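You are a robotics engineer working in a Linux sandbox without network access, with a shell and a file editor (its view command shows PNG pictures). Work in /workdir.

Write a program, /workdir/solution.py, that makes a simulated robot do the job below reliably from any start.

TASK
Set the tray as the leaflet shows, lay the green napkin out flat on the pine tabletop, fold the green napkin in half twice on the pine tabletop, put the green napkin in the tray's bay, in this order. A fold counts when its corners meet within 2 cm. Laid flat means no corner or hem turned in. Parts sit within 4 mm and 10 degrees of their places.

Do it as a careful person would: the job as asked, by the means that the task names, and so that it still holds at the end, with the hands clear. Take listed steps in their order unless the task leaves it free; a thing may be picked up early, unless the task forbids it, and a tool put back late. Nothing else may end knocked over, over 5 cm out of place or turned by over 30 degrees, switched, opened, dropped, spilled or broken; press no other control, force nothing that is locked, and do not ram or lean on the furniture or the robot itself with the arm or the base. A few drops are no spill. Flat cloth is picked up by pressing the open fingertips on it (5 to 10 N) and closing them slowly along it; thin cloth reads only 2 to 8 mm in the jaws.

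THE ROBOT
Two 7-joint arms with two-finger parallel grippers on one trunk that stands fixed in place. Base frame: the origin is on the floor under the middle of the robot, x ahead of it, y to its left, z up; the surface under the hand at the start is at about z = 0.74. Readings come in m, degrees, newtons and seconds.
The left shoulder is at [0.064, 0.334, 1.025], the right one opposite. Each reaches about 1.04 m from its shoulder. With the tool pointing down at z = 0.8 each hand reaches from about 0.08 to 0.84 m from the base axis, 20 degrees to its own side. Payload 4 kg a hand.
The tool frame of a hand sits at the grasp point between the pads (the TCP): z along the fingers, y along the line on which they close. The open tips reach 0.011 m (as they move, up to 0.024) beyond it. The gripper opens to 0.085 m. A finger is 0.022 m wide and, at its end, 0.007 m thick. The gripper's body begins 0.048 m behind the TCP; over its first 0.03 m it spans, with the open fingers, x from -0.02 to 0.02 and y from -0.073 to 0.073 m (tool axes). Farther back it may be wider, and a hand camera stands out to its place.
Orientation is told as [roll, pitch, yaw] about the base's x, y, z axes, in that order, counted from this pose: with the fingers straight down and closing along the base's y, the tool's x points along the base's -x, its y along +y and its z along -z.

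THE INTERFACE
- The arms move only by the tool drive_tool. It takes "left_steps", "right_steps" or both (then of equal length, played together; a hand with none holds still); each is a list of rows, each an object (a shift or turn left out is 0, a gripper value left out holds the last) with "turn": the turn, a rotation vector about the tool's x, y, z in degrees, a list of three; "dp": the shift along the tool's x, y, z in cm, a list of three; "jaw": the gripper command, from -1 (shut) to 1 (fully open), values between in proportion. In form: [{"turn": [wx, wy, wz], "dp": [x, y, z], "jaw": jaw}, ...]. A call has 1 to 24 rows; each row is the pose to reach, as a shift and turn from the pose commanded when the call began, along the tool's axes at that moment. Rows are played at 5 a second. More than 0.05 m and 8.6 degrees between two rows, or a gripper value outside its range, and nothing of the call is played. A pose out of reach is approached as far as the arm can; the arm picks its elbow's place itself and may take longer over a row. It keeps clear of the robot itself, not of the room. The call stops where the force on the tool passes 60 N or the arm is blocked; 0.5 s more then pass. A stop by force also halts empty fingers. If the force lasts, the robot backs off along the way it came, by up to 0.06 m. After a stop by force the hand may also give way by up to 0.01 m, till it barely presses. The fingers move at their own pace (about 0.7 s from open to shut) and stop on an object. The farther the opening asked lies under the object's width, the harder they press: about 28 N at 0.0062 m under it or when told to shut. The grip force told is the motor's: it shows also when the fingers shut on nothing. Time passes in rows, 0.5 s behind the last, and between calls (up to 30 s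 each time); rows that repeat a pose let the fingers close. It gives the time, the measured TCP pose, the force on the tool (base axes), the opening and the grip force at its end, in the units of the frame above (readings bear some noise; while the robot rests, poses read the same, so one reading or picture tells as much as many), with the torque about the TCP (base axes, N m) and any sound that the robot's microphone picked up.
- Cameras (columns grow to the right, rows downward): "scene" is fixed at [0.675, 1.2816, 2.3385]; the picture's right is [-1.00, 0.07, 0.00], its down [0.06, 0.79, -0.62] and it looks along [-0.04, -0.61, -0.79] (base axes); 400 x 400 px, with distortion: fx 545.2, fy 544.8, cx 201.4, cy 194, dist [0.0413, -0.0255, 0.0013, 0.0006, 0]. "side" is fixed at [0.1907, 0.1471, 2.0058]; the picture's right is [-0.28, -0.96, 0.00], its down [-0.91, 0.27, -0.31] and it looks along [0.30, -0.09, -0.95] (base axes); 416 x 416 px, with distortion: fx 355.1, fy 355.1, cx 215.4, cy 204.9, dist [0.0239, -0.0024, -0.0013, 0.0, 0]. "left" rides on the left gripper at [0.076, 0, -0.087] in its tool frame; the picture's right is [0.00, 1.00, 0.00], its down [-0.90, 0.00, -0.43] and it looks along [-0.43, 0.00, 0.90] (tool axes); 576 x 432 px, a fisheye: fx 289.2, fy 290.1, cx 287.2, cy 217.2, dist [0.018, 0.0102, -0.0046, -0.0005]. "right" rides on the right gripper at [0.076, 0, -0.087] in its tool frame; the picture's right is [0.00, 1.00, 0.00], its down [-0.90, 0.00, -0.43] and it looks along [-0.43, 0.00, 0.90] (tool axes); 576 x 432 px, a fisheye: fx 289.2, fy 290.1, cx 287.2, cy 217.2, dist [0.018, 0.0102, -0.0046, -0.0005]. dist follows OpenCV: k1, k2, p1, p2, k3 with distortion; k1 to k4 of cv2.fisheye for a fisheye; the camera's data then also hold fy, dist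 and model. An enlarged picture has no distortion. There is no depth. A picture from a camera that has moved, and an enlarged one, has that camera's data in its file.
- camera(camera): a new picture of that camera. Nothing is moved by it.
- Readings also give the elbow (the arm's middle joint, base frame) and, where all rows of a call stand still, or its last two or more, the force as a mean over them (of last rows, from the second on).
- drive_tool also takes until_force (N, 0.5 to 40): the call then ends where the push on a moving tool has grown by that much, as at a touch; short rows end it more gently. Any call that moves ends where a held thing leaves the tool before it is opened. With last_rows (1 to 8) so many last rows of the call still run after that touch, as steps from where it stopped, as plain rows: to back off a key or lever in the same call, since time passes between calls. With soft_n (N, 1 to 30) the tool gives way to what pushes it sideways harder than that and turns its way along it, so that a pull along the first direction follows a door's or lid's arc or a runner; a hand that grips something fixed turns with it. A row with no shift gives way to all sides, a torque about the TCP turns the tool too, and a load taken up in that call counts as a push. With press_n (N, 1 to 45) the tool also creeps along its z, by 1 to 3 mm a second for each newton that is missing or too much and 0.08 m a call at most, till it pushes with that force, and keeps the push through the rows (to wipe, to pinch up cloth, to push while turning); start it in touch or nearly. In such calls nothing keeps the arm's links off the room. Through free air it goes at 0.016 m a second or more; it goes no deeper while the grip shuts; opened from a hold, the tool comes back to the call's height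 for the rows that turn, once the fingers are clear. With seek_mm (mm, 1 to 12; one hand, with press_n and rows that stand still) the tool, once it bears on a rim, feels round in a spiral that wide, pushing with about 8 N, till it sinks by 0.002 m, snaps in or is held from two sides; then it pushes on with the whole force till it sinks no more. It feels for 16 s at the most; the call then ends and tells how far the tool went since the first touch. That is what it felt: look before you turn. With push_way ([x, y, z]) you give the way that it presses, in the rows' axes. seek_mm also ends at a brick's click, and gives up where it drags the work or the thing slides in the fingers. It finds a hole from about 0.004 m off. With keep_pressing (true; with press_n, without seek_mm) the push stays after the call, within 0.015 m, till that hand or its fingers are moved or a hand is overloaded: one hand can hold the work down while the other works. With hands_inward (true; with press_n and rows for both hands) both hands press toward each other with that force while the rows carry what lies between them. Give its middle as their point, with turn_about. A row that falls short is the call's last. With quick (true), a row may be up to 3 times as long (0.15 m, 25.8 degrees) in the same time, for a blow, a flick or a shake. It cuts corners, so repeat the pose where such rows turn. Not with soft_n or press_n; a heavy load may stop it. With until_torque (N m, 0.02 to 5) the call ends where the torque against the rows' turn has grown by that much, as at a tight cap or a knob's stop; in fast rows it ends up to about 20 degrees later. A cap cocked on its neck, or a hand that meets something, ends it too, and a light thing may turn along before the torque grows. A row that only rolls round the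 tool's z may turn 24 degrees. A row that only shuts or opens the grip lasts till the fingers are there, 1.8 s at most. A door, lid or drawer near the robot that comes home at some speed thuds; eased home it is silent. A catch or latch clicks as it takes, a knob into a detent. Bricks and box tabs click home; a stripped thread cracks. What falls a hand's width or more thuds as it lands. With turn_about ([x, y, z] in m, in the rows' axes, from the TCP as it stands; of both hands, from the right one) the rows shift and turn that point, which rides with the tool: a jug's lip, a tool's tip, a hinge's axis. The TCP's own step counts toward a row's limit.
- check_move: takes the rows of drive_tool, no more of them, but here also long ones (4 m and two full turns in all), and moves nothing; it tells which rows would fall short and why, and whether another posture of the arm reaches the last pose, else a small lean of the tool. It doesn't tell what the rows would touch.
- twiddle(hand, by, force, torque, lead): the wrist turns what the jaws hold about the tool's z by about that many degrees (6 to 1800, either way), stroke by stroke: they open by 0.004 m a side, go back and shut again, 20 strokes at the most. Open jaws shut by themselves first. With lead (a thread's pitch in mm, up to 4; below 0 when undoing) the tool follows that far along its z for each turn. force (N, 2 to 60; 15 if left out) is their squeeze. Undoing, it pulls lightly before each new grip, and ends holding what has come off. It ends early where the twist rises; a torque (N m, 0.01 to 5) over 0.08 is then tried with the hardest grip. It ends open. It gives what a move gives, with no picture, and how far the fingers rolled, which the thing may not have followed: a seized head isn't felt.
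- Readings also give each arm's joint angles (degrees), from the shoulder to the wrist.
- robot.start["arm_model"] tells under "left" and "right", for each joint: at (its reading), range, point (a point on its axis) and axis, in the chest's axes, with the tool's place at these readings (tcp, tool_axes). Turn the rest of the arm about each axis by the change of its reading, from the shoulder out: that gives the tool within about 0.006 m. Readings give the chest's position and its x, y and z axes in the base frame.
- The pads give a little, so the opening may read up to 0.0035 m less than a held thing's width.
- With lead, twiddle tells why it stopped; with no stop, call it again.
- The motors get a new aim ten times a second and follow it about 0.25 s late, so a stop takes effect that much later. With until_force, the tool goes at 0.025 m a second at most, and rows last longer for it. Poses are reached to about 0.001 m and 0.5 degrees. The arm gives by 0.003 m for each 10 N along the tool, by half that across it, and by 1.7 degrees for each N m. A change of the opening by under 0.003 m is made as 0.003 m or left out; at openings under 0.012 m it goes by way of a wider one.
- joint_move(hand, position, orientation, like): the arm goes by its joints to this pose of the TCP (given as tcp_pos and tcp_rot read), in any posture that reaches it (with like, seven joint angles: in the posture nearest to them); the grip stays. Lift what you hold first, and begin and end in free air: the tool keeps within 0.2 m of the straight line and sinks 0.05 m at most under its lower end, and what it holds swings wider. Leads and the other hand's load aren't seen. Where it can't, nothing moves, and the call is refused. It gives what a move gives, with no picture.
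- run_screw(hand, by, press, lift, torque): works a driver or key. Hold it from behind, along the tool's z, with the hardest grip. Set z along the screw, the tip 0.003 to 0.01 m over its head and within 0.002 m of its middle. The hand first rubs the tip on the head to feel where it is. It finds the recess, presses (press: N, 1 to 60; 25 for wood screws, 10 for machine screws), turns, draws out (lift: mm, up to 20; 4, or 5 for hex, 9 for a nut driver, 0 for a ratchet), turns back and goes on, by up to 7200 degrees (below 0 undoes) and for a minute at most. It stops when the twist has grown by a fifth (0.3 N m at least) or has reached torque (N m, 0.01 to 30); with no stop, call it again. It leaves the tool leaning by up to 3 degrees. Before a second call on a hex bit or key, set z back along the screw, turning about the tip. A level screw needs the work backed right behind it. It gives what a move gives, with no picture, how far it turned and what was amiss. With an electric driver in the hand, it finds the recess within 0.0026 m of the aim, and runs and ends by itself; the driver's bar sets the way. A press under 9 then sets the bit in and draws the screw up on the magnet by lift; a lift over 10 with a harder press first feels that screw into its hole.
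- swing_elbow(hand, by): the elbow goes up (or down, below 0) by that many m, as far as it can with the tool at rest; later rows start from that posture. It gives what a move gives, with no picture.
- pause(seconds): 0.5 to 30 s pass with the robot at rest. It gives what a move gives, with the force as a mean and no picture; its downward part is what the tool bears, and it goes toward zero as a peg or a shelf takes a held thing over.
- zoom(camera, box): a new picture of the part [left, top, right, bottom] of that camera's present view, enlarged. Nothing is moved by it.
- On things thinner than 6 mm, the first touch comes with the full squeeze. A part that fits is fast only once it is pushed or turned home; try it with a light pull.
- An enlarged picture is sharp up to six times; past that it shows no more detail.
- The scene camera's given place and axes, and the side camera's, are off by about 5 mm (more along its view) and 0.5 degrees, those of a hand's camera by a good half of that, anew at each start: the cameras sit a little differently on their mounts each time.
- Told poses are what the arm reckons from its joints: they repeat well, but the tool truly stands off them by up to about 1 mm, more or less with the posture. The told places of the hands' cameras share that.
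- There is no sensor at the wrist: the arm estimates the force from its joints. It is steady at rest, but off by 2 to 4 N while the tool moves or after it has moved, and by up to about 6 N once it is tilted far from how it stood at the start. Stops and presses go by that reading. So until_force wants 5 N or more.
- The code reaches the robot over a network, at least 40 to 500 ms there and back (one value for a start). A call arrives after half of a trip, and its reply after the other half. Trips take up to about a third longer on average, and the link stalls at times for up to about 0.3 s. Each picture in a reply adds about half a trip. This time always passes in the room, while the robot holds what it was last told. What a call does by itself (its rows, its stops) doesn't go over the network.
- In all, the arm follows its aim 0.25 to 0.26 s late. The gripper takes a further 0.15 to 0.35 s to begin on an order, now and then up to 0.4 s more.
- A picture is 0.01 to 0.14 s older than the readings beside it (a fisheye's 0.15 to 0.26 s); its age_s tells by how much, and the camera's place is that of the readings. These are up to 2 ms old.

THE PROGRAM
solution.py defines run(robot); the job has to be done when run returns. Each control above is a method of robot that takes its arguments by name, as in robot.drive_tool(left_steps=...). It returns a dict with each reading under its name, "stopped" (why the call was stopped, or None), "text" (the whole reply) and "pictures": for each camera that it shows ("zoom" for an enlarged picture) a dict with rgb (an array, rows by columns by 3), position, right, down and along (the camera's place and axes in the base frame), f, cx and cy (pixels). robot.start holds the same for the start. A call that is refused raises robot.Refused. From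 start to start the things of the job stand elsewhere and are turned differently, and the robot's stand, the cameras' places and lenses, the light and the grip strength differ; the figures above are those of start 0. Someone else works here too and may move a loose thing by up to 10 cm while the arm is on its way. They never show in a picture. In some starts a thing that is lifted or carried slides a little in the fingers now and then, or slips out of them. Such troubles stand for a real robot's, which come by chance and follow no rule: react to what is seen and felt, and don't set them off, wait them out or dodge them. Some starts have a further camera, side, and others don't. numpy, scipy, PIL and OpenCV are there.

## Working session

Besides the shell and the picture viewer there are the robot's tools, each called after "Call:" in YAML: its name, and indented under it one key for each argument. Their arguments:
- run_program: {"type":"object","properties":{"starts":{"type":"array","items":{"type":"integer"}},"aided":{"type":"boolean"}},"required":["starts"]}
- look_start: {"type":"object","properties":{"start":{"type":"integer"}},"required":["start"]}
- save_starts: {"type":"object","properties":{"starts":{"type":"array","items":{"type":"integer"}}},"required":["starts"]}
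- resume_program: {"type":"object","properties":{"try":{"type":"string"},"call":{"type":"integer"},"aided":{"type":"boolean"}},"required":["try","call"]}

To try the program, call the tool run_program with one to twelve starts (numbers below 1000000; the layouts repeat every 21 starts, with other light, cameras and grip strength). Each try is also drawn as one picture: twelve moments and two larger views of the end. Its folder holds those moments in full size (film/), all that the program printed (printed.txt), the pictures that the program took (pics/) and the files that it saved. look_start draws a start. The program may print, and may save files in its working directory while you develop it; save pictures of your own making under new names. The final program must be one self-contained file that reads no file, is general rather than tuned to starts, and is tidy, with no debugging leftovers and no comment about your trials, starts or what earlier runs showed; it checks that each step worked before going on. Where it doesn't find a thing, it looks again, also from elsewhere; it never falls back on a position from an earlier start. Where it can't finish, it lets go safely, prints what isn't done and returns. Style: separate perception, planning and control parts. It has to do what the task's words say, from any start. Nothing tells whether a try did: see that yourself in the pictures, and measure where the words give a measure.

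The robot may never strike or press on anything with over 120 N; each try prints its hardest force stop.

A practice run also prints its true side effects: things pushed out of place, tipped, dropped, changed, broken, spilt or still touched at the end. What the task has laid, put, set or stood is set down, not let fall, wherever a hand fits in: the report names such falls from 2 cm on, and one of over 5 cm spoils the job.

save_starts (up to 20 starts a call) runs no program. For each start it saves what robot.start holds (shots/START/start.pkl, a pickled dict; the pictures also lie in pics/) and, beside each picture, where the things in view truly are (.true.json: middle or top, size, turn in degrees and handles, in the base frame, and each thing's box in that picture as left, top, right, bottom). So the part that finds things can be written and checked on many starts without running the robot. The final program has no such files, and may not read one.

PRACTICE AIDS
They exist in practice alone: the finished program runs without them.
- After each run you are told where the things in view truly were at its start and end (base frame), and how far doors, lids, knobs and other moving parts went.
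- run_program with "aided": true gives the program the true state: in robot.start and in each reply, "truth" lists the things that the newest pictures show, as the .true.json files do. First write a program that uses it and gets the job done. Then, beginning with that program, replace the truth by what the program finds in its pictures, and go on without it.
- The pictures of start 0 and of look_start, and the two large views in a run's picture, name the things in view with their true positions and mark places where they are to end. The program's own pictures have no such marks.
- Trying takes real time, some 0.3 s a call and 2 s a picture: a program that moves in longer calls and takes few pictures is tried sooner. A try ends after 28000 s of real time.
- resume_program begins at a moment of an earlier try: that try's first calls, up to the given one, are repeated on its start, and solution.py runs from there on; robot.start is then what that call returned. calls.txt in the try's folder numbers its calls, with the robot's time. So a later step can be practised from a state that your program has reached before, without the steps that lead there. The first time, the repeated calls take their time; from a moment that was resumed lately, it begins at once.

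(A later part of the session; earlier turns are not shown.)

```bash
cd /workdir; cat src/p3_parts.py
```

```text
def shape_of(kind):
    if kind is CARD:
        return box((0.0013, CARD.radius + 0.0007), [0, CARD.height + 0.0007])
    return np.vstack([ring(radius, z) for radius, z in kind.profile])


def part_contours(picture, part, hidden):
    """The edges of a part's tint, leaving out what lies under a height over its foot."""
    image = np.clip(picture.tinged(part.kind.tint), -0.7, 1.3)
    if part.kind in (CUP, SALT, PEPPER):
        image += (1.3 - image) * picture.glare
    outline = silhouette(picture, image, part.points(shape_of(part.kind)), 0.0012)
    shown = (outline.points - part.foot) @ part.axes[:, 2] > hidden - 0.0005
    return [replace(outline, points=outline.points[shown], across=outline.across[shown])]


def fit_part(picture, part, freedom, reach, hidden=0.0):
    """A part's place near a guess; freedom is as for fit_body."""
    origin, axes, support = fit_body(
        lambda *place: part_contours(picture, Part(part.kind, *place), hidden), part.foot, part.axes, np.array(freedom),
        np.r_[np.geomspace(reach, 0.002, 4), 0.0015], tolerance=0.0012)
    return Part(part.kind, origin, axes, support)


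def fit_standing(picture, part, reach):
    """The same for a part on the table, where a candle's side takes the table's tint and the card's foot is in its block."""
    hidden = {CANDLE: 0.045, CARD: 0.010}.get(part.kind, 0.0)
    return fit_part(picture, part, [0.02, 0.02, 0, 0, 0, 15 * (part.kind is CARD)], reach, hidden)


def pumpkin_turn(picture, part, expected=None):
    """The yaw at which a pumpkin's grooves best match the notches in its outline and the creases on its top."""
    bearings = np.arange(360.0)

    def round_about(image, radii, heights):
        return picture.sample(image, part.foot + np.array([unit(bearings) * r + z * UP for r, z in zip(radii, heights)])).mean(0)

    def ripple(wave):
        return direction(wave - ndimage.gaussian_filter1d(wave, 10, mode='wrap') + 1e-9)

    lit = np.clip((picture.shade - np.median(picture.sample(picture.shade, part.foot + ring(0.012, 0.032))) + 0.9) / 0.5, 0, 1)
    body = ripple(round_about(np.float32(np.clip(picture.tinged(part.kind.tint), 0, 1) * lit), np.linspace(0.016, 0.021, 11), [0.018] * 11))
    if part.kind is WHITE_PUMPKIN:
        body = (body + ripple(round_about(picture.shade, np.linspace(0.011, 0.0155, 10), np.linspace(0.0333, 0.0303, 10)))) / 2
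    grooves = ripple(np.exp(-(wrap(bearings[:, None] - part.kind.grooves) / 5) ** 2).sum(1))
    match = np.array([-body @ np.roll(grooves, turn) for turn in range(360)])
    return wrap(np.argmax(match if expected is None else match + 0.06 * (abs(wrap(bearings - expected)) < 12)))


def has_stem(picture, part):
    top = part.foot + part.kind.height * UP
    middle = picture.sample(picture.shade, Frame(*top[:2], 0).point(grid((-0.006, 0.0061), (-0.006, 0.0061), 0.001), top[2]))
    return np.percentile(picture.sample(picture.shade, top + ring(0.011, 0)), 30) - ndimage.gaussian_filter(middle, 1.5).min() > 0.25


def shaker_brightness(picture, part):
    """How much brighter a shaker's filling is than the table round it."""
    around = unit(np.r_[0:360:6])
    shown = around[around @ direction(picture.position - part.foot) > -0.05]
    filling = part.foot + np.array([shown * 0.0152 + z * UP for z in (0.040, 0.042, 0.044)])
    return np.median(picture.sample(picture.shade, filling)) - np.median(picture.sample(picture.shade, part.foot + around * 0.04))


def facing(picture, point):
    """Axes whose z points from a point to the camera."""
    return Rot.align_vectors([picture.position - point], [UP])[0].as_matrix()


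def pumpkin_lie(picture, kind, middle):
    """The pumpkin with that middle as it stands or lies: its grooves run along the meridians of its axis."""
    cell, radius = 0.0004, 0.018
    flat = grid((-0.016, 0.016), (-0.016, 0.016), cell)
    view = facing(picture, middle)
    normals = np.dstack([flat / radius, np.sqrt(np.clip(1 - (norm(flat) / radius) ** 2, 0, 1))]) @ view.T
    shade, inside = picture.sample(picture.shade, middle + radius * normals), norm(flat) < 0.0145
    slopes = np.dstack(np.gradient(ndimage.gaussian_laplace(shade, 1.5)))[inside] @ view.T[:2]
    across = direction(np.cross(normals[inside], np.cross(slopes, normals[inside])) + 1e-12)
    choices = [yaw_axes(yaw, tilt) for tilt in np.r_[0:91:5] for yaw in np.r_[0:360:8]]
    poles = np.array(choices)[:, :, 2].T
    askew = (across @ poles) ** 2 / (1.001 - (normals[inside] @ poles) ** 2)
    axes = choices[np.argmin(np.minimum(norm(slopes), np.percentile(norm(slopes), 80)) @ np.minimum(askew, 0.5))]
    return Part(kind, middle - axes[:, 2] * kind.height / 2, axes)


def top_signs(picture, part):
    """Over 1 where a part's top shows as supposed: a cup's deep red mouth, a shaker's cap, a wick or a stem."""
    kind = part.kind
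    aside = direction(np.cross(part.axes[:, 2], part.middle - picture.position))

    def round_top(image, radius):
        return np.median(picture.sample(image, part.points(ring(radius, kind.height - 0.001))))

    def across_top(image, low, high, half):
        axis = part.points(np.linspace(kind.height + low, kind.height + high, 12)[:, None] * UP)
        return picture.sample(image, axis[:, None] + np.linspace(-half, half, 41)[:, None] * aside).mean(0)

    if kind is CUP:
        return (round_top(picture.tint[..., 0], 0.012) - round_top(picture.tint[..., 0], 0.021)) / 0.25
    if kind in (SALT, PEPPER):
        return across_top(picture.likeness(kind.tint), -0.010, -0.002, 0.013).mean() / 0.25
    if kind is CANDLE:
        colours = across_top(np.dstack([picture.tint, picture.shade]), 0.002, 0.006, 0.005)
        return np.sqrt(max(0, np.sum((colours[5:-5] - colours[10:]) * (colours[5:-5] - colours[:-10]), axis=1).max())) / 0.045
    patch = part.points(kind.height * UP) + grid((-0.004, 0.0041), (-0.004, 0.0041), 0.0005) @ facing(picture, part.middle).T[:2]
    paler, least = (picture.shade, 0.6) if kind is WHITE_PUMPKIN else (picture.tint[..., 0], 0.18)
    return (round_top(paler, 0.011) - ndimage.gaussian_filter(picture.sample(paler, patch), 2).min()) / least


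def stands(picture, part):
    """Whether what has the outline of an upright part is one. A pumpkin looks round however it lies, and an empty
    well can look like a shaker's cap."""
    if part.kind.grooves and pumpkin_lie(picture, part.kind, part.middle).toppled:
        return False
    return part.kind in (CUP, CANDLE, CARD) or top_signs(picture, part) > 1


def laid(part, yaw, tilt):
    """A part about the same middle, with its top toward a bearing."""
    axes = yaw_axes(yaw, tilt)
    return replace(part, foot=part.middle - axes[:, 2] * part.kind.height / 2, axes=axes)


def ways_to_lie(part):
    """How a toppled part may lie, the likeliest first. From above, a cup's ends and sides look much alike, and so do
    a pumpkin's ends."""
    turns = (180, 90, -90) if part.kind is CUP else (180,) if part.kind.grooves else ()
    return [part] + [laid(part, part.yaw + turn, max(part.tilt, 180 - part.tilt)) for turn in turns]


def matches(picture, tint, centre, half, turns, template):
    """The points and turns at which a template fits patches of a tint within a level square, with their scores.
    The template scores by means over masks, which it makes from the offsets along and across its turn."""
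    cell, reach = 0.002, 0.048
    cells = Frame(*centre[:2], 0).point(grid((-half - reach, half + reach), (-half - reach, half + reach), cell), centre[2])
    view, seen = picture.sample(picture.likeness(tint), cells), picture.sees(cells)
    offsets = grid((-reach, reach + cell / 2), (-reach, reach + cell / 2), cell)

    def mean(mask):
        return cv2.filter2D(view * seen, -1, np.float32(mask / mask.sum()))

    scores = [template(mean, *np.moveaxis(Frame(0, 0, turn).local(offsets), -1, 0)) for turn in turns]
    score, best = np.max(scores, axis=0) * seen * (abs(cells - centre)[..., :2].max(-1) < half), np.argmax(scores, axis=0)
    peaks = zip(*np.nonzero((score == ndimage.maximum_filter(score, 15)) & (score > 0.25)))
    return [(cells[peak], turns[best[peak]], score[peak]) for peak in peaks]


def edge_on_template(mean, x, y):
    line, short = abs(x) < 0.0016, abs(y) < 0.027
    flanks = [mean(short & (abs(x - side) < 0.0016)) for side in (-0.006, 0.006)]
    return mean(line & short) - mean(line & (abs(y) > 0.033) & (abs(y) < 0.043)) - np.minimum(*flanks)


def disc_template(radius):
    return lambda mean, x, y: mean(np.hypot(x, y) < radius) - mean(abs(np.hypot(x, y) - radius - 0.006) < 0.004)


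def oblong_template(half_length, half_width):
    def template(mean, x, y):
        outside = np.maximum(abs(x) - half_length, abs(y) - half_width)
        return mean(outside < 0) - mean(abs(outside - 0.004) < 0.003)
    return template


def spot_parts(picture, kind, centre, half):
    """Parts of a kind that a picture shows standing within a level square, the surest first."""
    if kind is CARD:
        top, turns, template = CARD.height, np.r_[-90:90:6], edge_on_template
    else:
        top, turns, template = max(kind.profile)[1], [0], disc_template(max(kind.profile)[0])
    found = []
    for point, turn, _ in matches(picture, kind.tint, centre + top * UP, half, turns, template):
        part = fit_standing(picture, Part(kind, point - top * UP, yaw_axes(turn)), 0.008)
        in_view = picture.sees(part.points(shape_of(kind))).mean()
        if kind is CANDLE and top_signs(picture, replace(part, kind=WHITE_PUMPKIN, foot=part.foot + 0.03 * UP)) > 1:
            continue
        if part.support * in_view > (0.8 if kind is CARD else 0.63) and stands(picture, part):
            found.append(replace(part, support=part.support * in_view))
    return sorted(found, key=lambda part: -part.support)


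def spot_toppled(picture, kind, centre, half, tray):
    """Parts of a kind that lie on their side on the table or in the tray, the surest first."""
    length, tint, slews = (JAR_HEIGHT, JAR_TINT, np.r_[-16:17:4]) if kind in (SALT, PEPPER) else (kind.height, kind.tint, [0])
    turns, template = ([0], disc_template(kind.radius)) if kind.grooves else (np.r_[0:180:6], oblong_template(length / 2, kind.radius))
    found = []
    for level in (TABLE_Z, BAY_Z, TRAY_TOP):
        for point, turn, score in matches(picture, tint, np.r_[centre[:2], level + kind.radius], half, turns, template):
            floor = floor_at(tray.local(point), kind)
            if score < 0.5 or level != (TRAY_TOP if floor == SEAT_Z else floor):
                continue
            if kind.grooves:
                lies = ways_to_lie(pumpkin_lie(picture, kind, point))
            else:
                lies = [Part(kind, point - unit(yaw) * length / 2, yaw_axes(yaw, 90)) for yaw in turn + np.r_[slews, np.add(slews, 180)]]
            signs = [top_signs(picture, lie) for lie in lies]
            part = lies[int(signs[0] < 1) if lies[0].tilt < 72 else np.argmax(signs)]
            if part.toppled and (kind is CUP or kind.grooves or max(signs) > 0.8):
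                found.append(replace(part, support=score))
    return sorted(found, key=lambda part: -part.support)


def spot_all(picture, centre, half):
    """All parts that stand within a square on the table. Kinds that others can be taken for come first."""
    found = []
    for kind in (CUP, ORANGE_PUMPKIN, SALT, CANDLE, WHITE_PUMPKIN, CARD):
        for part in spot_parts(picture, kind, np.r_[centre[:2], CARD_FOOT if kind is CARD else TABLE_Z], half):
            if apart(part, found):
                found.append(replace(part, kind=PEPPER) if kind is SALT and shaker_brightness(picture, part) < -0.35 else part)
    return found


def spot_in_tray(picture, kind, centre, half, tray):
    """Parts of a kind that stand on the tray, in its bay or in one of its seats."""
    found = []
    for level in (SEAT_Z, TRAY_TOP, BAY_Z):
        for part in spot_parts(picture, kind, np.r_[centre[:2], level], half):
            if floor_at(tray.local(part.foot), kind) == level and apart(part, found):
                found.append(part)
    return found


def apart(part, others):
    return all(norm((part.middle - other.middle)[:2]) > 0.025 for other in others)


def floor_at(spot, kind):
    """The height of what a part of a kind stands on, at a spot given in the tray's axes."""
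    if (abs(spot) > TRAY_HALF + 0.005).any():
        return TABLE_Z
    if (abs(spot - BAY_CENTRE) < BAY_HALF).all():
        return BAY_Z
    seats = [(*SLOT, CARD.radius + 0.002)] if kind is CARD else WELLS
    return SEAT_Z if any(norm(spot - (x, y)) < radius - kind.radius + 0.003 for x, y, radius in seats) else TRAY_TOP


def fit_held(picture, part):
    """A part's place in the fingers near a guess. Its height is kept unless its size shows that it has slid down."""
    turning = [0, 1.5, 4] if part.kind is CARD else [0, 0, 0]
    fits = [fit_part(picture, replace(part, foot=part.foot - slide * UP), [0.002, 0.002, 0.01, *turning], 0.004)
            for slide in (0, 0.007, 0.014, 0.021)]
    fitted = max(fits, key=lambda fit: fit.support + 3 * fit.foot[2])
    if fitted.foot[2] > part.foot[2] - 0.003:
        fitted = fit_part(picture, part, [0.002, 0.002, 0, *turning], 0.004)
    return replace(fitted, axes=yaw_axes(fitted.yaw))


def fit_seated(picture, place, tray):
    """The part that shows in a seat, and whether it sits there as it should. The card has some play in its slot."""
    goal, fits = place.part(tray), []
    for lean in (0, -5, 5) if goal.kind is CARD else (0,):
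        guess = replace(goal, axes=yaw_axes(goal.yaw, lean))
        part = fit_part(picture, guess, [0.005, 0.005, 0, 0, 0, 5 * (goal.kind is CARD)], 0.004, place.rim - place.floor)
        if part.kind.grooves:
            part = replace(part, axes=yaw_axes(pumpkin_turn(picture, part, goal.yaw)))
        part = replace(part, support=part.support * stands(picture, part))
        shows = part.support > (0.75 if goal.kind is CARD else 0.5)
        fits.append((part, shows and norm(part.foot - goal.foot) < 0.0035 and abs(wrap(part.yaw - goal.yaw)) < 7))
    return max(fits, key=lambda fit: (fit[1], fit[0].support))
```

```bash
cd /workdir; cat src/r3_tray.py
```

```text
class TrayJob:
    """Sets the parts into the tray with the right hand, in the leaflet's order."""

    def __init__(self, bench):
        self.bench, self.arms = bench, bench.arms
        self.place = self.grasp = self.held = self.goal_yaw = None

    def run(self):
        for self.place in LEAFLET_STEPS:
            setbacks = 0
            for _ in range(8):
                try:
                    if self.fill():
                        break
                except Trouble:
                    setbacks += 1
                    if setbacks > 2:
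                        raise
                    if self.recover():
                        break
            else:
                raise Trouble(f'the {self.place.kind.name} could not be set')
            self.bench.filled.append(self.place)
            self.bench.stray = None

    def fill(self):
        """One attempt to fetch a part and seat it; tells whether it sits."""
        self.held = None
        part, tray = self.sight(self.place.kind), self.bench.tray
        if part.toppled:
            self.pick_toppled(part)
            return self.set_aside()
        self.grasp = plan_grasp(part, self.place.part(tray), self.bench.solids(but=part))
        if self.grasp is None:
            raise Trouble(f'the hand has no room to take the {part.kind.name}')
        self.goal_yaw = part.yaw + self.grasp.turn - tray.yaw
        seen = fit_standing(self.approach(part), part, 0.005)
        if seen.support < 0.55 or norm(seen.foot - part.foot) > 0.005 or abs(wrap(seen.yaw - part.yaw)) > 5:
            self.arms.shift(['right'], 0.04 * UP)
            return False
        if not (self.pick(self.renew(part, seen)) and self.carry() and self.seat()):
            return self.set_aside()
        self.withdraw(self.grasp.loose_gap)
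        return self.verify()

    def pick_toppled(self, part):
        """Takes hold of a toppled part, from the side on which a close look shows its top."""
        for lie in ways_to_lie(part):
            self.grasp = plan_righting(lie, self.bench.tray, self.bench.solids(but=part))
            if self.grasp is None:
                continue
            if top_signs(self.approach(lie), lie) > 1:
                return self.pick(self.renew(part, laid(lie, self.grasp.heading, lie.tilt)))
            self.arms.shift(['right'], 0.04 * UP)
        raise Trouble(f'the {part.kind.name} has toppled and cannot be stood up from where it lies')

    def set_aside(self):
        """Stands what is held upright in the bay, where it can be taken afresh; then goes on as recover does."""
        if self.held and self.holds():
            goal, _ = plan_stand(self.held, self.arms.pose('right'), self.grasp.loose_gap, self.bench.tray, self.bench.solids())
            if goal is not None:
                self.transport(shifted(goal, HEADROOM * UP))
        return self.recover()

    def recover(self):
        """Sets down what is still between the fingers and looks for a part that has left them; tells whether it is in its seat."""
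        arms, bench = self.arms, self.bench
        spot = np.r_[arms.pose('right')[:2], TABLE_Z]
        if self.held and arms.grips('right') and arms.gap('right') > 0.0003:
            arms.shift(['right'], min(0, TABLE_Z - self.carried().foot[2]) * UP, step=0.005, until_force=6)
        self.withdraw(min(arms.gap('right') + 0.006, FULL_GAP) if arms.gap('right') > 0.0003 else 0.0)
        if not self.held:
            return False
        bench.stray = self.place.kind
        if self.verify():
            return True
        bench.inspect(spot, 0.135, 0.37)
        return False

    def sight(self, kind):
        """A loose part of a kind, as a close look from above shows it: one that has strayed onto the tray or toppled, else the nearest."""
        bench = self.bench
        for _ in range(4):
            bench.search()
            if not any(part.kind is kind for part in bench.loose):
                raise Trouble(f'no {kind.name} was found')
            guess = min((part for part in bench.loose if part.kind is kind), key=lambda part: (part.foot[2] < BAY_Z, part.foot[0]))
            found = [part for part in bench.inspect(np.r_[guess.middle[:2], guess.foot[2]], 0.075, 0.20) if part.kind is kind]
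            part = next((part for part in found if not apart(part, [guess])), None)
            if part and kind.grooves and not part.toppled:
                picture = self.arms.zoom('right', square(part.foot, 0.04, 0.04))
                fitted = fit_standing(picture, part, 0.003)
                return self.renew(part, replace(fitted, axes=yaw_axes(pumpkin_turn(picture, fitted))))
            if part:
                return part
            bench.loose = [part for part in bench.loose if part is not guess]
            bench.inspect(guess.foot, 0.135, 0.37)
        raise Trouble(f'the {kind.name} did not show in a close look')

    def renew(self, old, new):
        self.bench.loose[self.bench.loose.index(old)] = new
        return new

    def approach(self, part):
        """Brings the open hand over a part; returns a picture of it from there."""
        over = shifted(self.grasp.pose(part), (part.kind.height - part.kind.grip + 0.035) * UP)
        self.bench.travel('right', shifted(over, 0.04 * UP), FULL_GAP)
        self.bench.mind_elbow('right')
        self.arms.move({'right': over}, hold=1)
        return self.arms.zoom('right', square(part.middle - 0.03 * UP, 0.04, 0.07))

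    def pick(self, part):
        """Takes hold of a part; tells whether the fingers shut on it."""
        arms, q = self.arms, self.grasp.pose(part)
        arms.wait(['right'], 2, self.grasp.open_gap)
        arms.move({'right': [shifted(q, 0.8 * (arms.pose('right') - q)[2] * UP), q]}, step=0.005, hold=1, until_force=10)
        if not arms.stopped():
            arms.shut(['right'])
        if not self.holds():
            return False
        self.bench.loose.remove(part)
        self.held = in_hand(part, arms.pose('right'))
        self.held.foot[1] = 0
        return True

    def holds(self):
        arms, gap = self.arms, self.arms.gap('right')
        return arms.grips('right') and gap > 0.0003 and abs(gap - self.grasp.width) < 0.004 and not arms.lost()

    def carried(self):
        return in_room(self.held, self.arms.pose('right'))

    def over_seat(self, height, nudge=(0, 0)):
        """The pose that has the held part's foot at a height over its seat."""
        goal = self.place.part(self.bench.tray, self.goal_yaw)
        return pose_for(self.held, replace(goal, foot=np.r_[goal.foot[:2] + nudge, height]), self.grasp.heading + self.grasp.turn)

    def transport(self, goal):
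        """Takes the held part to a pose by a low way, for as long as it is held."""
        arms, bench = self.arms, self.bench
        way = low_route(arms.pose('right'), goal, hand_points(self.grasp.width), self.held, bench.solids(), (bench.near_edge, bench.right_edge))
        arms.move({'right': way[0]}, step=0.01)
        if self.holds():
            arms.move({'right': way[1:]}, step=0.02, hold=1)

    def carry(self):
        """Brings the held part over its seat and takes aim; tells whether it is still held."""
        for _ in range(2):
            self.transport(self.over_seat(self.place.rim + HEADROOM))
            if not self.holds() or self.aim(0.002):
                return self.holds()
            self.arms.shift(['right'], 0.08 * UP)
            self.bench.locate_tray()
        raise Trouble('the tray does not show under the hand')

    def aim(self, leeway):
        """Measures the tray and the held part in one picture, so that the camera's errors cancel; tells whether the tray showed."""
        part = self.carried()
        picture = self.arms.zoom('right', square(part.foot, 0.06, part.kind.height))
        seen = fit_held(picture, part)
        if seen.support > 0.55 and norm((seen.foot - part.foot)[:2]) < leeway:
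            self.held = in_hand(seen, self.arms.pose('right'))
        return self.bench.check_tray(picture)

    def seat(self):
        """Lowers the held part into its seat; tells whether it stands there, still held.

        A part that bears too early is on the rim or has slid down in the fingers. Setting it on the rim on purpose
        tells its true height, and a picture taken there tells how far it is from its seat.
        """
        place = self.place
        if self.touch(0, (0, 0)):
            return self.holds()
        self.touch(place.rim - place.floor + 0.004, (-0.005, 0))
        self.held = in_hand(replace(self.carried(), foot=np.r_[self.carried().foot[:2], place.rim]), self.arms.pose('right'))
        self.aim(0.004)
        nudges = np.array([(0, 0), (7, 0), (-7, 0), (0, 10), (0, -10), (14, 0), (-14, 0)]) * 1e-4
        return any(self.touch(0.004, nudge) for nudge in nudges) and self.holds()

    def touch(self, rise, nudge):
        """Raises the held part, moves it over its seat and lowers it until it bears; tells whether it got past the rim."""
        arms = self.arms
        height = self.carried().foot[2] + rise
        arms.move({'right': [shifted(arms.pose('right'), rise * UP), self.over_seat(height, nudge)]}, step=0.012, hold=1)
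        if self.holds():
            arms.move({'right': self.over_seat(self.place.floor - 0.008, nudge)}, step=0.005, until_force=6)
        return not self.holds() or self.carried().foot[2] < self.place.rim - 0.003

    def withdraw(self, gap):
        """Opens the fingers and raises them over the parts."""
        self.arms.wait(['right'], 3, gap)
        q = self.arms.pose('right')
        self.arms.move({'right': [shifted(q, 0.02 * UP), shifted(q, max(0.03, TABLE_Z + 0.14 - q[2]) * UP)]}, gap, step=0.025)

    def verify(self):
        """Looks at the seat from above; a part that is there but does not sit right counts as loose again."""
        place = self.place
        points = square(place.part(self.bench.tray).foot, 0.05, place.kind.height)
        self.bench.view('right', points, 0.18)
        picture = self.arms.zoom('right', points)
        self.bench.check_tray(picture)
        part, sits = fit_seated(picture, place, self.bench.tray)
        self.bench.loose = [other for other in self.bench.loose if apart(other, [part])]
        if not sits:
            self.bench.stray = place.kind
            self.bench.loose += [part] * bool(part.support > 0.5)
        return sits
```

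```bash
cd /workdir; cat src/r1_arms.py src/r2_bench.py src/r9_run.py
```

```text
# ======================================================================================================
# Control
# ======================================================================================================

class Arms:
    """Moves the hands through poses and takes pictures with their cameras."""

    def __init__(self, robot):
        self.robot = robot
        self.reading = robot.start
        self.heading = dict.fromkeys(HANDS, 0.0)
        self.camera = {hand: Camera(np.zeros(6)) for hand in HANDS}

    def call(self, control, **arguments):
        try:
            return getattr(self.robot, control)(**arguments)
        except self.robot.Refused as refusal:
            raise Trouble(f'{control} was refused: {refusal}') from None

    def pose(self, hand):
        axes = Rot.from_euler('xyz', self.reading[hand + '_tcp_rot'], degrees=True).as_matrix() * [-1, 1, -1]
        return pose_of(self.reading[hand + '_tcp_pos'], axes, self.heading[hand])

    def gap(self, hand):
        return self.reading[hand + '_finger_gap']

    def grips(self, hand):
        return self.reading[hand + '_grasp_force'] > 12

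    def stopped(self):
        return self.reading['stopped'] or ''

    def lost(self):
        return 'held thing' in self.stopped()

    def play(self, paths, gap=None, **options):
        """Plays rows of poses, in as many calls as they need, up to the first stop."""
        base = {hand: self.pose(hand) for hand in paths}
        jaw = {} if gap is None else {'jaw': float(np.clip(2 * gap / FULL_GAP - 1, -1, 1))}
        count = len(next(iter(paths.values())))
        for rows in np.array_split(np.arange(count), -(-count // 24)):
            steps = {}
            for hand, path in paths.items():
                back = tool_axes(base[hand]).T
                steps[hand + '_steps'] = [
                    dict(dp=(100 * back @ (path[row][:3] - base[hand][:3])).tolist(),
                         turn=Rot.from_matrix(back @ tool_axes(path[row])).as_rotvec(degrees=True).tolist(), **jaw)
                    for row in rows]
                self.heading[hand] = (base[hand][3] + path[rows[-1]][3]) / 2
                base[hand] = path[rows[-1]]
            self.reading = self.call('drive_tool', **steps, **options)
            for hand in paths:
                self.heading[hand] = self.pose(hand)[3]
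                if options:
                    base[hand] = self.pose(hand)
            if self.stopped() or any(norm((self.pose(hand) - base[hand])[:3]) > 0.02 for hand in paths):
                break

    def move(self, goals, gap=None, step=0.04, hold=0, **options):
        """Takes hands through poses: {hand: pose or poses}, or a list of such with one pose a hand. It ends early,
        without complaint, at a touch that the options ask for or, unless a gap is set, where a held thing is lost."""
        if isinstance(goals, list):
            goals = {hand: [goal[hand] for goal in goals] for hand in goals[0]}
        goals = {hand: np.atleast_2d(goal) for hand, goal in goals.items()}
        paths = smooth_paths({hand: self.pose(hand) for hand in goals}, goals, step, hold)
        for _ in range(4):
            self.play(paths, gap, **options)
            if gap is None or not self.lost():
                break
            done = np.argmin(sum(norm((path - self.pose(hand)) / [1, 1, 1, 300, 300, 300]) for hand, path in paths.items()))
            paths = {hand: path[done:] for hand, path in paths.items()}
        for hand, goal in goals.items():
            if norm((self.pose(hand) - goal[-1])[:3]) > 0.015 and not (options or self.lost()):
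                raise Trouble(f'the {hand} hand fell short of its goal: {self.stopped() or "out of reach"}')

    def shift(self, hands, offset, **options):
        self.move({hand: shifted(self.pose(hand), offset) for hand in hands}, **options)

    def wait(self, hands, rows, gap=None, **options):
        self.play({hand: [self.pose(hand)] * rows for hand in hands}, gap, **options)

    def shut(self, hands):
        for rows in (3, 1, 1, 1):
            self.wait(hands, rows, 0.0)
            if not self.stopped() and all(self.grips(hand) for hand in hands):
                return

    def reseat(self, hand, q):
        """Goes to a pose in free air by the joints, so that the elbow ends up and the wrist unwound."""
        turn = Rot.from_matrix(tool_axes(q) * [-1, 1, -1]).as_euler('xyz', degrees=True)
        self.reading = self.call('joint_move', hand=hand, position=q[:3].tolist(), orientation=turn.tolist(),
                                 like=posture(hand, q)[0].tolist())
        self.heading[hand] = q[3]

    def raise_elbow(self, hand, tolerance=0.06):
        if norm(self.reading[hand + '_elbow'] - elbow_of(hand, self.pose(hand))) > tolerance:
            self.reading = self.call('swing_elbow', hand=hand, by=0.2)

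    def look(self, hand):
        return self._picture(hand, self.call('camera', camera=hand)['pictures'][hand])

    def zoom(self, hand, points):
        """An enlarged picture of the part of the hand camera's view that holds the points."""
        axes = tool_axes(self.pose(hand)) @ CAMERA_AXES
        view = self._picture(hand, {**self.robot.start['pictures'][hand], **dict(zip(('right', 'down', 'along'), axes.T))})
        pixels = view.project(np.reshape(points, (-1, 3)))
        half = np.clip(np.ptp(pixels, axis=0).max() / 2, 20, view.height / 2)
        middle = np.clip((pixels.min(0) + pixels.max(0)) / 2, half, [view.width - half, view.height - half])
        return self._picture(hand, self.call('zoom', camera=hand, box=np.r_[middle - half, middle + half].tolist())['pictures']['zoom'])

    def _picture(self, hand, data):
        return Picture(data, self.camera[hand], self.pose(hand)[:3], self.gap(hand))


class Bench:
    """Takes the cameras to where they see things, and keeps what they have shown of the table."""

    def __init__(self, arms):
        self.arms = arms
        self.tray = self.leaflet = self.card_block = self.near_edge = self.right_edge = None
        self.loose, self.filled, self.stray = [], [], None

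    def solids(self, but=None):
        """Everything that the hands have to keep clear of."""
        solids = tray_solids(self.tray)
        solids += [solid_of(part) for part in self.loose + [place.part(self.tray) for place in self.filled] if part is not but]
        if self.card_block:
            solids.append(Solid(self.card_block, CARD_BLOCK_HALF, 0, CARD_BLOCK_TOP))
        if self.leaflet:
            solids.append(leaflet_solid(self.leaflet))
        if self.right_edge is not None:
            solids.append(wall_beyond(self.right_edge))
        return solids

    def travel(self, hand, q, gap):
        """Moves an empty hand round what stands in its way. The elbow swings aside as the hand turns, so near the
        wall it goes in short stages."""
        for goal in route(hand, self.arms.pose(hand), q, hand_points(gap), self.solids()):
            start = self.arms.pose(hand)
            roll = abs(posture(hand, goal)[0] - posture(hand, start)[0])[6]
            stages = 1 + int(roll / 20) * self.near_wall(elbow_of(hand, goal), 0.15)
            for share in np.linspace(0, 1, stages + 1)[1:]:
                self.mind_elbow(hand)
                self.arms.move({hand: start + share * (goal - start)}, gap, hold=1)

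    def near_wall(self, point, margin):
        return self.right_edge is not None and point[1] < self.right_edge + margin

    def mind_elbow(self, hand):
        self.arms.raise_elbow(hand, 0.02 if self.near_wall(self.arms.reading[hand + '_elbow'], 0.11) else 0.07)

    def view(self, hand, points, height, heading=0):
        outline, solids = hand_points(FULL_GAP), self.solids()
        for rise, turn in product((0, 0.05, 0.12), (0, -45, 45)):
            q = view_pose(hand, points, height + rise, heading + turn, lambda q: clearance(hand, q, outline, solids))
            if q is not None:
                return self.travel(hand, q, FULL_GAP)
        raise Trouble(f'the {hand} hand cannot get a view of {np.mean(points, axis=0).round(2)}')

    def park(self, hand):
        self.travel(hand, REST[hand], FULL_GAP)

    def get_bearings(self):
        """Finds the tray, the leaflet and the table's edges, and corrects the seats of both cameras on the tray."""
        for hand in HANDS:
            self.arms.reseat(hand, REST[hand])
        pictures = [self.locate_tray()]
        beside = self.tray.point((0, -TRAY_HALF[1] - 0.14), TABLE_Z)
        for offset in ((-0.08, 0), (0.18, 0), (0.10, -0.05), (-0.15, -0.05)):
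            self.view('right', square(beside + np.r_[offset, 0], 0.14), 0.39)
            pictures.append(self.arms.look('right'))
            self.leaflet = find_leaflet(pictures[-1], self.tray) if offset[0] > 0 else self.leaflet
            edges = self._edges(pictures, beside)
            if self.leaflet and edges:
                break
        else:
            raise Trouble("the leaflet or the table's edges were not found")
        self.near_edge, self.right_edge = edges
        self.correct_camera('right', pictures, [(0.19, 0), (0.28, -70)])
        self.near_edge, self.right_edge = self._edges(pictures, beside) or edges
        self.view('left', square(self.tray.point((0, 0.15), TABLE_Z), 0.2), 0.40)
        self.correct_camera('left', [self.arms.look('left')], [(0.18, -20)])

    def correct_camera(self, hand, pictures, views):
        """Adds close pictures of the tray, from some heights and headings, to those at hand and calibrates on them all."""
        points = self.tray.point((0.115, 0), TRAY_TOP) + box((0.075, 0.125), [0])
        for rise in (0, 0.03, 0.06):
            close = []
            for height, heading in views:
                self.view(hand, points, height + rise, heading)
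                close.append(self.arms.zoom(hand, points))
            tray, support = calibrate(pictures + close, self.tray, movable=hand == 'right')
            if support > 0.4:
                self.tray = tray
                return self.park(hand)
        raise Trouble(f"the {hand} camera's pictures of the tray do not agree")

    def locate_tray(self):
        """Looks over the table from above until the tray shows; returns that picture."""
        for x, y in ((0.45, -0.25), (0.55, -0.10), (0.35, -0.10), (0.50, -0.40)):
            self.arms.move({'right': pose([x, y, 1.15], 0, (-15, 0))}, hold=1)
            picture = self.arms.look('right')
            tray = find_tray(picture)
            if tray:
                self.tray = tray
                return picture
        raise Trouble('the tray was not found')

    def check_tray(self, picture):
        """Takes the tray's place anew from a close picture; tells whether it showed where it was thought to be."""
        tray, support = fit_tray([picture], self.tray, 0.006)
        if support > 0.25:
            self.tray = tray
        return support > 0.25

    def inspect(self, centre, half, height):
        """Looks at a level square; notes and returns the parts that stand there. A kind that has strayed is also looked
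        for in the tray and on its side."""
        points = square(centre, half + 0.02, 0.06)
        self.view('right', points, height)
        picture = self.arms.zoom('right', points)
        found = [part for part in spot_all(picture, centre, half) if self._on_table(part)]
        if self.stray:
            seated = [place.part(self.tray) for place in self.filled if (place.kind, self.stray) != (CUP, CANDLE)]
            for spot in (spot_in_tray, spot_toppled):
                for part in spot(picture, self.stray, centre, half, self.tray):
                    if apart(part, seated + found) and leaflet_solid(self.leaflet).beside(part.middle) > 0.005:
                        found.append(part)
        self.loose = found + [part for part in self.loose if apart(part, found)]
        self.card_block = next((Frame(*part.foot[:2], part.yaw) for part in found if abs(part.foot[2] - CARD_FOOT) < 0.001), self.card_block)
        return found

    def missing(self):
        """The kinds of those parts that are neither set nor known to stand anywhere."""
        return set(Counter(place.kind for place in LEAFLET_STEPS[len(self.filled):]) - Counter(part.kind for part in self.loose))

    def search(self):
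        """Inspects the table square by square, beginning beside the tray, until no part is missing. A second round
        looks from other places."""
        for xs, ys, height in (((0.12, 0.30, 0.48), (0.17, 0.41), 0.37), ((0.09, 0.21, 0.39, 0.53), (0.11, 0.29, 0.47, 0.65), 0.32)):
            for y in ys:
                for x in xs:
                    if not self.missing():
                        return
                    with suppress(Trouble):
                        self.inspect(np.array([self.near_edge + x, self.right_edge + y, TABLE_Z]), height * 0.38, height)

    def _on_table(self, part):
        """Whether a find is a part, rather than a print on the leaflet or something in the tray seen at a wrong height."""
        return leaflet_solid(self.leaflet).beside(part.foot) > 0.005 and floor_at(self.tray.local(part.foot), part.kind) == TABLE_Z

    @staticmethod
    def _edges(pictures, origin):
        near, right = table_edge(pictures, origin, 180, 0.13), table_edge(pictures, origin, -90, 0.2)
        return near and right and (origin[0] - near, origin[1] - right)


def let_go(arms):
    """Lowers what a hand still holds until it bears, opens the fingers and raises the hands."""
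    for hand in HANDS:
        try:
            if arms.grips(hand):
                arms.shift([hand], min(0, TABLE_Z + 0.02 - arms.pose(hand)[2]) * UP, step=0.005, until_force=6)
                arms.wait([hand], 4, arms.gap(hand) + 0.015)
            arms.shift([hand], max(0, TABLE_Z + 0.16 - arms.pose(hand)[2]) * UP, step=0.02)
        except Trouble as trouble:
            print(f'The {hand} hand could not be taken clear: {trouble}.')


def run(robot):
    arms = Arms(robot)
    bench = Bench(arms)
    napkin = NapkinJob(bench)
    steps = [('finding the things', bench.get_bearings), ('setting the tray', TrayJob(bench).run),
             ('laying the napkin flat', napkin.lay_flat), ('the first fold', napkin.first_fold),
             ('the second fold', napkin.second_fold), ('putting the napkin in the bay', napkin.put_in_bay)]
    for index, (_, step) in enumerate(steps):
        try:
            step()
        except Trouble as trouble:
            let_go(arms)
            print(f'Stopped because {trouble}. Not done: {", ".join(name for name, _ in steps[index:])}.')
            return
```

```bash
cd /workdir; cat src/q1_poses.py src/q2_grasps.py
```

```text
# ======================================================================================================
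# Planning
# ======================================================================================================
# A pose is [x, y, z, heading, lean x, lean y]: the TCP, the direction of the camera's side of the hand, and
# how far the wrist leans from upright toward +x and +y.

def pose(point, heading=0.0, lean=(0.0, 0.0)):
    return np.r_[point, heading, lean[:2]].astype(float)


REST = {'left': pose([0.46, 0.38, 1.05]), 'right': pose([0.46, -0.30, 1.05])}


def shifted(q, offset):
    return q + np.r_[offset, 0, 0, 0]


def tool_axes(q):
    lean = Rot.from_rotvec([-q[5], q[4], 0], degrees=True)
    return (lean * Rot.from_euler('z', q[3], degrees=True)).as_matrix() * [1, -1, -1]


def pose_of(point, axes, near_heading):
    back = -axes[:, 2]
    lean = unit(bearing(back)) * np.degrees(np.arctan2(norm(back[:2]), back[2]))
    heading = bearing(Rot.from_rotvec([lean[1], -lean[0], 0], degrees=True).apply(axes[:, 0]))
    return pose(point, near_heading + wrap(heading - near_heading), lean)


def tips_at(point, heading, lean=(0.0, 0.0), gap=0.0, inset=0.0):
    """The pose that has the point between the fingers, inset behind their tips."""
    q = pose(point, heading, lean)
    return shifted(q, -tool_axes(q)[:, 2] * (tip_length(gap) - inset))


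def posture(hand, q):
    """Joint angles for a pose with the elbow straight up, and the wrist's distance from the shoulder."""
    axes = tool_axes(q)
    wrist = q[:3] - HAND_LENGTH * axes[:, 2] - SHOULDER[hand]
    span = norm(wrist)
    d = np.clip(span, 0.15, UPPER_ARM + FOREARM - 1e-4)
    azimuth = bearing(wrist)
    rise = np.arccos((UPPER_ARM ** 2 + d ** 2 - FOREARM ** 2) / (2 * UPPER_ARM * d))
    shoulder = np.degrees(np.arctan2(norm(wrist[:2]), wrist[2]) - rise)
    elbow = np.degrees(np.arccos((d ** 2 - UPPER_ARM ** 2 - FOREARM ** 2) / (2 * UPPER_ARM * FOREARM)))
    forearm = Rot.from_euler('ZY', [azimuth, shoulder + elbow], degrees=True).as_matrix()
    relative = forearm.T @ axes
    swivel, bend = bearing(relative[:, 2]), np.degrees(np.arccos(np.clip(relative[2, 2], -1, 1)))
    if abs(swivel) > 90:
        swivel, bend = wrap(swivel + 180), -bend
    roll = bearing((Rot.from_euler('ZY', [swivel, bend], degrees=True).as_matrix().T @ relative)[:, 0])
    plain_roll = azimuth - q[3]
    roll = plain_roll + wrap(roll + 180 - plain_roll)
    side = 1 if hand == 'left' else -1
    return np.array([-side * azimuth, shoulder, 0, elbow, side * swivel, bend, side * roll]), span


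def arm_strain(hand, q):
    """0 for a comfortable pose; 1 and more for one that the arm should not be sent to."""
    joints, span = posture(hand, q)
    return max(0, (span - 0.66) / 0.058, (0.33 - span) / 0.06, (abs(joints[5]) - 95) / 17, (28 - joints[5]) / 16,
               (abs(joints[6]) - 110) / 45)


def elbow_of(hand, q):
    """Where the elbow is when it stands straight up."""
    joints = posture(hand, q)[0]
    return SHOULDER[hand] + UPPER_ARM * Rot.from_euler('ZY', [joints[0] * (-1 if hand == 'left' else 1), joints[1]], degrees=True).apply(UP)


def smooth_paths(starts, goals, step, hold):
    """Rows that take the hands together through their way points, starting and ending gently."""
    ways = {hand: np.vstack([starts[hand], goal]) for hand, goal in goals.items()}
    legs = [np.diff(way, axis=0) for way in ways.values()]
    lengths = np.max([np.maximum(norm(leg[:, :3]) / step, norm(leg[:, 3:]) / 8) for leg in legs], axis=0)
    knots = np.r_[0, np.cumsum(lengths + 1e-6)]
    count = int(np.ceil(knots[-1]))
    speed = np.r_[0.5, np.ones(count), 0.5] if count > 2 else np.ones(count)
    stations = np.r_[np.cumsum(speed) / speed.sum(), np.ones(hold)] * knots[-1]
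    return {hand: np.array([np.interp(stations, knots, column) for column in way.T]).T for hand, way in ways.items()}


def in_open_view(local):
    """Whether points, given in a hand camera's axes, show in its picture clear of the open fingers."""
    flat = local[..., :2]
    u, v = np.moveaxis(flat / (norm(flat)[..., None] + 1e-9) * np.arctan2(norm(flat), local[..., 2])[..., None], -1, 0)
    return (np.hypot(u, v) < 0.95) & (v > -0.70) & ((v < 0.10) | ((abs(u) < 0.27) & (v < 0.52)))


def view_pose(hand, points, height, heading, clearance=None):
    """A reachable pose whose camera, that high over the points, sees them from as nearly above as it can."""
    points = np.atleast_2d(points)
    middle = points.mean(0)
    home = bearing(SHOULDER[hand] - middle)
    best, least = None, np.inf
    for back in (0, 0.03, 0.06, 0.10, 0.15, 0.20, 0.26):
        eye = middle + back * unit(home) + height * UP
        for pitch in (0, -12, -24):
            for lean in (0, 10, 20, 30, 40, -15):
                q = pose(eye, heading, pitch * unit(heading) + lean * unit(home))
                axes = tool_axes(q)
                q[:3] -= axes @ CAMERA_SEAT
                local = (points - eye) @ axes @ CAMERA_AXES
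                off_centre = norm(local.mean(0)[:2] / local.mean(0)[2] - [0, -0.2])
                cost = 20 * (1 - in_open_view(local).mean()) + 6 * back / height + 2 * off_centre + norm(q[4:]) / 100
                if cost >= least:
                    continue
                strain = arm_strain(hand, q)
                if strain < 1 and cost + strain / 2 < least and (clearance is None or clearance(q) > 0.02):
                    best, least = q, cost + strain / 2
    return best


def hand_points(gap):
    """Points on the outside of the hand, its camera and the wrist, in the hand's own axes."""
    wrist = [ring(radius, -back, 12) for back, radius in ((0.10, 0.05), (0.14, 0.055), (0.19, 0.065), (0.25, 0.05), (0.31, 0.06))]
    return np.vstack(hand_pieces(gap) + wrist + [CAMERA_SEAT + box((0.023, 0.022), [-0.03, 0.015])])


@dataclass(frozen=True)
class Solid:
    """An upright box with rounded corners. Without sides it is a cylinder, with a taper a wedge."""
    frame: Frame
    half: tuple
    radius: float
    top: float
    taper: float = 0.0

    def beside(self, points):
        """How far points lie to the side of it."""
        outside = abs(self.frame.local(points)) - self.half
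        outside[..., 0] = (outside[..., 0] + self.taper * (points[..., 2] - TABLE_Z)) / np.hypot(1, self.taper)
        return norm(np.maximum(outside, 0)) + np.minimum(outside.max(-1), 0) - self.radius

    def distance(self, points):
        flat, above = self.beside(points), points[..., 2] - self.top
        return np.hypot(np.maximum(flat, 0), np.maximum(above, 0)) + np.minimum(np.maximum(flat, above), 0)


def tray_solids(tray):
    """The tray's floor, the block that holds the seats, and the three walls of the bay."""
    def slab(low, high, top=TRAY_TOP):
        return Solid(Frame(*tray.point(np.add(low, high) / 2, 0)[:2], tray.yaw), np.subtract(high, low) / 2, 0, top)

    (x, y), (near, right), (far, left) = TRAY_HALF, BAY_CENTRE - BAY_HALF, BAY_CENTRE + BAY_HALF
    return [slab((-x, -y), (x, y), BAY_Z), slab((far, -y), (x, y)), slab((-x, -y), (near, y)), slab((-x, -y), (x, right)), slab((-x, left), (x, y))]


def hull_of(kind):
    """Points round the foot and the top of a part."""
    if kind is CARD:
        return np.array([(0, y, z) for y in np.linspace(-1, 1, 7) * CARD.radius for z in (0, CARD.height)])
    return np.vstack([ring(kind.radius, z, 12) for z in (0, kind.height)] + [np.zeros(3)])


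def solid_of(part):
    top = part.points(shape_of(part.kind))[:, 2].max()
    if part.kind is CARD:
        return Solid(Frame(*part.foot[:2], part.yaw), (0.001, CARD.radius), 0, top)
    return Solid(Frame(*part.middle[:2], part.yaw), (part.toppled * part.kind.height / 3, 0), part.kind.radius, top)


def leaflet_solid(corner):
    middle = Frame(*corner.point(LEAFLET_HALF, 0)[:2], corner.yaw)
    return Solid(middle, LEAFLET_HALF, 0, TABLE_Z + LEAFLET_HEIGHT, LEAFLET_HALF[0] / LEAFLET_HEIGHT)


def wall_beyond(right_edge):
    return Solid(Frame(0, right_edge - WALL_GAP - 1, 0), (2, 1), 0, 2)


def clearance(hand, q, outline, solids):
    """How far a hand and its elbow keep from the solids. The arm swings its elbow to the right as the hand turns left."""
    elbow = elbow_of(hand, q)
    elbow[1] -= ELBOW_ROOM + 0.0008 * max(0, q[3] - bearing(elbow - SHOULDER[hand]))
    points = np.vstack([q[:3] + outline @ tool_axes(q).T, elbow])
    return min(points[:, 2].min() - TABLE_Z + 0.008, *(solid.distance(points).min() for solid in solids))


def route(hand, start, goal, outline, solids):
    """Way points for a hand that keep it clear of the solids, by as small a detour as will do."""
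    def cost(way):
        poses = np.vstack([np.linspace(a, b, 7)[1:] for a, b in zip([start] + way, way)])
        crowding = sum(max(0, 0.02 - clearance(hand, q, outline, solids)) for q in poses) / len(way)
        strain = max(arm_strain(hand, q) for q in poses)
        return 20 * crowding + norm(np.diff([start] + way, axis=0)[:, :3]).sum() + 10 * max(0, strain - 1)

    detours = [np.array([-back, 0, rise]) for back in (0, 0.05, 0.10, 0.16) for rise in (0, 0.05, 0.10)][1:]
    if cost([goal]) < norm((goal - start)[:3]) + 0.02:
        return [goal]
    return min([[goal]] + [[shifted((start + goal) / 2, detour), goal] for detour in detours]
               + [[shifted(start, detour), shifted(goal, detour), goal] for detour in detours], key=cost)


def low_route(start, goal, outline, held, solids, edges):
    """Way points that carry a held part round or just over the solids and away from the table's near and right edges,
    so that it has not far to fall. Under it there is always room to slide down a little in the fingers."""
    length = norm((goal - start)[:2])
    share = np.linspace(0, 1, 4 + int(length / 0.012))[:, None]
    straight, aside = start + share * (goal - start), np.r_[unit(bearing(goal - start) + 90), 0, 0, 0]
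    turned = np.array([tool_axes(q).T for q in straight])
    sag = (HEADROOM - 0.008) * UP
    offsets = np.concatenate([outline @ turned, held.points(hull_of(held.kind)) @ turned - sag], axis=1)
    low, tall = ([solid for solid in solids if (solid.top > TABLE_Z + 0.15) == high] for high in (False, True))
    ways = []
    for bow, twist in product(np.linspace(-0.12, 0.12, 9), np.linspace(-0.05, 0.05, 5)):
        way = straight + aside * min(1, length / 0.2) * (bow * np.sin(np.pi * share) + twist * np.sin(2 * np.pi * share))
        points = way[:, None, :3] + offsets
        floor = np.max([np.where(solid.beside(points) < 0.011, solid.top, TABLE_Z) for solid in low], axis=0)
        heights = (floor - offsets[..., 2]).max(1) + 0.008
        heights = np.minimum(np.maximum.accumulate(heights), np.maximum.accumulate(heights[::-1])[::-1])
        steps = np.r_[0, norm(np.diff(way[:, :2], axis=0))]
        way[:, 2] = (ndimage.maximum_filter1d(heights, 3) - abs(steps.cumsum()[:, None] - steps.cumsum())).max(1)
        feet = way[:, :3] + held.foot @ turned
        exposed = np.clip(1 - (feet[:, :2] - edges).min(1) / 0.1, 0, None)
        ways.append((steps @ (((feet[:, 2] - TABLE_Z) / 0.05) ** 2 + 0.3 + 4 * exposed), way))
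    best, least = None, np.inf
    for cost, way in sorted(ways, key=lambda pair: pair[0]):
        if cost < least:
            cost += sum(40 * max(0, 0.012 - clearance('right', q, outline, tall)) + 10 * max(0, arm_strain('right', q) - 1) for q in way[::2])
            if cost < least:
                best, least = way, cost
    return np.vstack([best, goal])


@dataclass(frozen=True)
class Grasp:
    """How the hand takes a part: the width between its pads, its heading at the pick, its pitch, its turn on the way,
    and the play between the part and the open pads."""
    width: float
    heading: float
    pitch: float
    turn: float = 0.0
    play: float = 0.011

    @property
    def open_gap(self):
        return max(self.width + self.play, 0.02)

    @property
    def loose_gap(self):
        return max(self.width + 0.006, 0.013)

    def pose(self, part):
        return tips_at(part.points(part.kind.grip * UP), self.heading, self.pitch * unit(self.heading), self.width,
                       inset=0.007 if part.toppled else 0.011)


def stance_cost(q, outline, solids):
    """How awkward a pose is for taking or setting down a part; infinite where the arm or the neighbours forbid it."""
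    strain = max(arm_strain('right', shifted(q, rise * UP)) for rise in (0, CARRY_RISE))
    if strain >= 1:
        return np.inf
    room = clearance('right', q, outline, solids)
    return np.inf if room < 0.002 else strain ** 2 + 4 * max(0, 1 - room / 0.012) ** 2


def plan_grasp(part, goal, solids):
    """The least awkward grasp that serves both to pick a part up and to set it down at its goal, or None.
    A card may be taken by its edges or by its faces."""
    ways = [(2 * part.kind.radius, np.r_[-150:181:10])]
    if part.kind is CARD:
        ways = [(2 * CARD.radius, part.yaw + np.r_[-180, 0, 180]), (0.002, part.yaw + np.r_[-90, 90])]
    turn = wrap(goal.yaw - part.yaw)
    turns = [turn, turn - 360 * np.sign(turn)] if part.kind is CARD or part.kind.grooves else [None]
    best, least = None, np.inf
    for pitch, (width, headings) in product((0, -10, -20, 10, -28, 20, -35, -42, 30, 38, -50, -57), ways):
        cost = (pitch / 25) ** 2 * (2 if pitch > 0 else 1)
        if cost >= least:
            continue
        grasps = [Grasp(width, heading, pitch) for heading in headings]
        pick_outline, place_outline = hand_points(grasps[0].open_gap), hand_points(grasps[0].loose_gap)
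        picks = np.array([stance_cost(grasp.pose(part), pick_outline, solids) for grasp in grasps])
        for turn in turns:
            ends = headings + (turn or 0)
            places = np.array([stance_cost(Grasp(width, heading, pitch).pose(goal), place_outline, solids) for heading in ends])
            total = cost + picks[:, None] + places + (abs(ends - headings[:, None]) + abs(ends - goal.yaw)) / 200
            if turn is not None:
                total = np.where(np.eye(len(headings)), total, np.inf)
            i, j = argmax(-total)
            if total[i, j] < least:
                best, least = replace(grasps[i], turn=ends[j] - headings[i]), total[i, j]
    return best


def plan_stand(held, start, gap, tray, solids):
    """The least awkward pose in which a hand that comes from a start has its part upright in the bay, and its cost."""
    outline, yaw = hand_points(gap), in_room(held, start).yaw
    solids = solids + [Solid(Frame(*REST['left'][:2], 0), (0, 0), 0.1, 2)]
    best, least = None, np.inf
    for turn, x, y in product(sorted(np.r_[-180:181:20], key=abs), (0, -0.05, 0.05), (0, -0.05, 0.05)):
        part = Part(held.kind, tray.point(BAY_CENTRE + [x, y], BAY_Z), yaw_axes(yaw + turn))
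        q = pose_for(held, part, start[3] + turn)
        cost = abs(turn) / 150 + 3 * norm((q - start)[:2]) + 4 * np.hypot(x, y)
        if cost < least:
            cost += stance_cost(q, outline, solids)
        if cost < least:
            cost += sum(10 * max(0, arm_strain('right', shifted(way, 0.04 * UP)) - 0.9) for way in np.linspace(start, q, 7))
            if cost < least:
                best, least = q, cost
    return best, least


def plan_righting(part, tray, solids):
    """The least awkward grasp across a toppled part with which the hand can stand it up in the bay, or None. The camera's
    side is toward the part's top, so that it ends uppermost."""
    best, least = None, np.inf
    for pitch, winding, slew, play in product((22, 30, 14, 36, 8), (0, -360, 360), (0, -12, 12), (0.02, 0.011)):
        grasp = Grasp(2 * part.kind.radius, part.yaw + winding + slew, pitch, play=play)
        aligned = laid(part, part.yaw + slew, part.tilt)
        cost = abs(slew) / 6 + 0.01 / play + stance_cost(grasp.pose(part), hand_points(grasp.open_gap), solids)
        if cost < least:
            cost += plan_stand(in_hand(aligned, grasp.pose(part)), grasp.pose(part), grasp.loose_gap, tray, solids)[1]
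            if cost < least:
                best, least = grasp, cost
    return best


def in_hand(part, q):
    """A part's place in the axes of a hand that holds it."""
    axes = tool_axes(q)
    return replace(part, foot=(part.foot - q[:3]) @ axes, axes=axes.T @ part.axes)


def in_room(held, q):
    axes = tool_axes(q)
    return replace(held, foot=q[:3] + axes @ held.foot, axes=axes @ held.axes)


def pose_for(held, goal, near_heading):
    """The pose that brings a held part to a goal."""
    axes = goal.axes @ held.axes.T
    return pose_of(goal.foot - axes @ held.foot, axes, near_heading)
```

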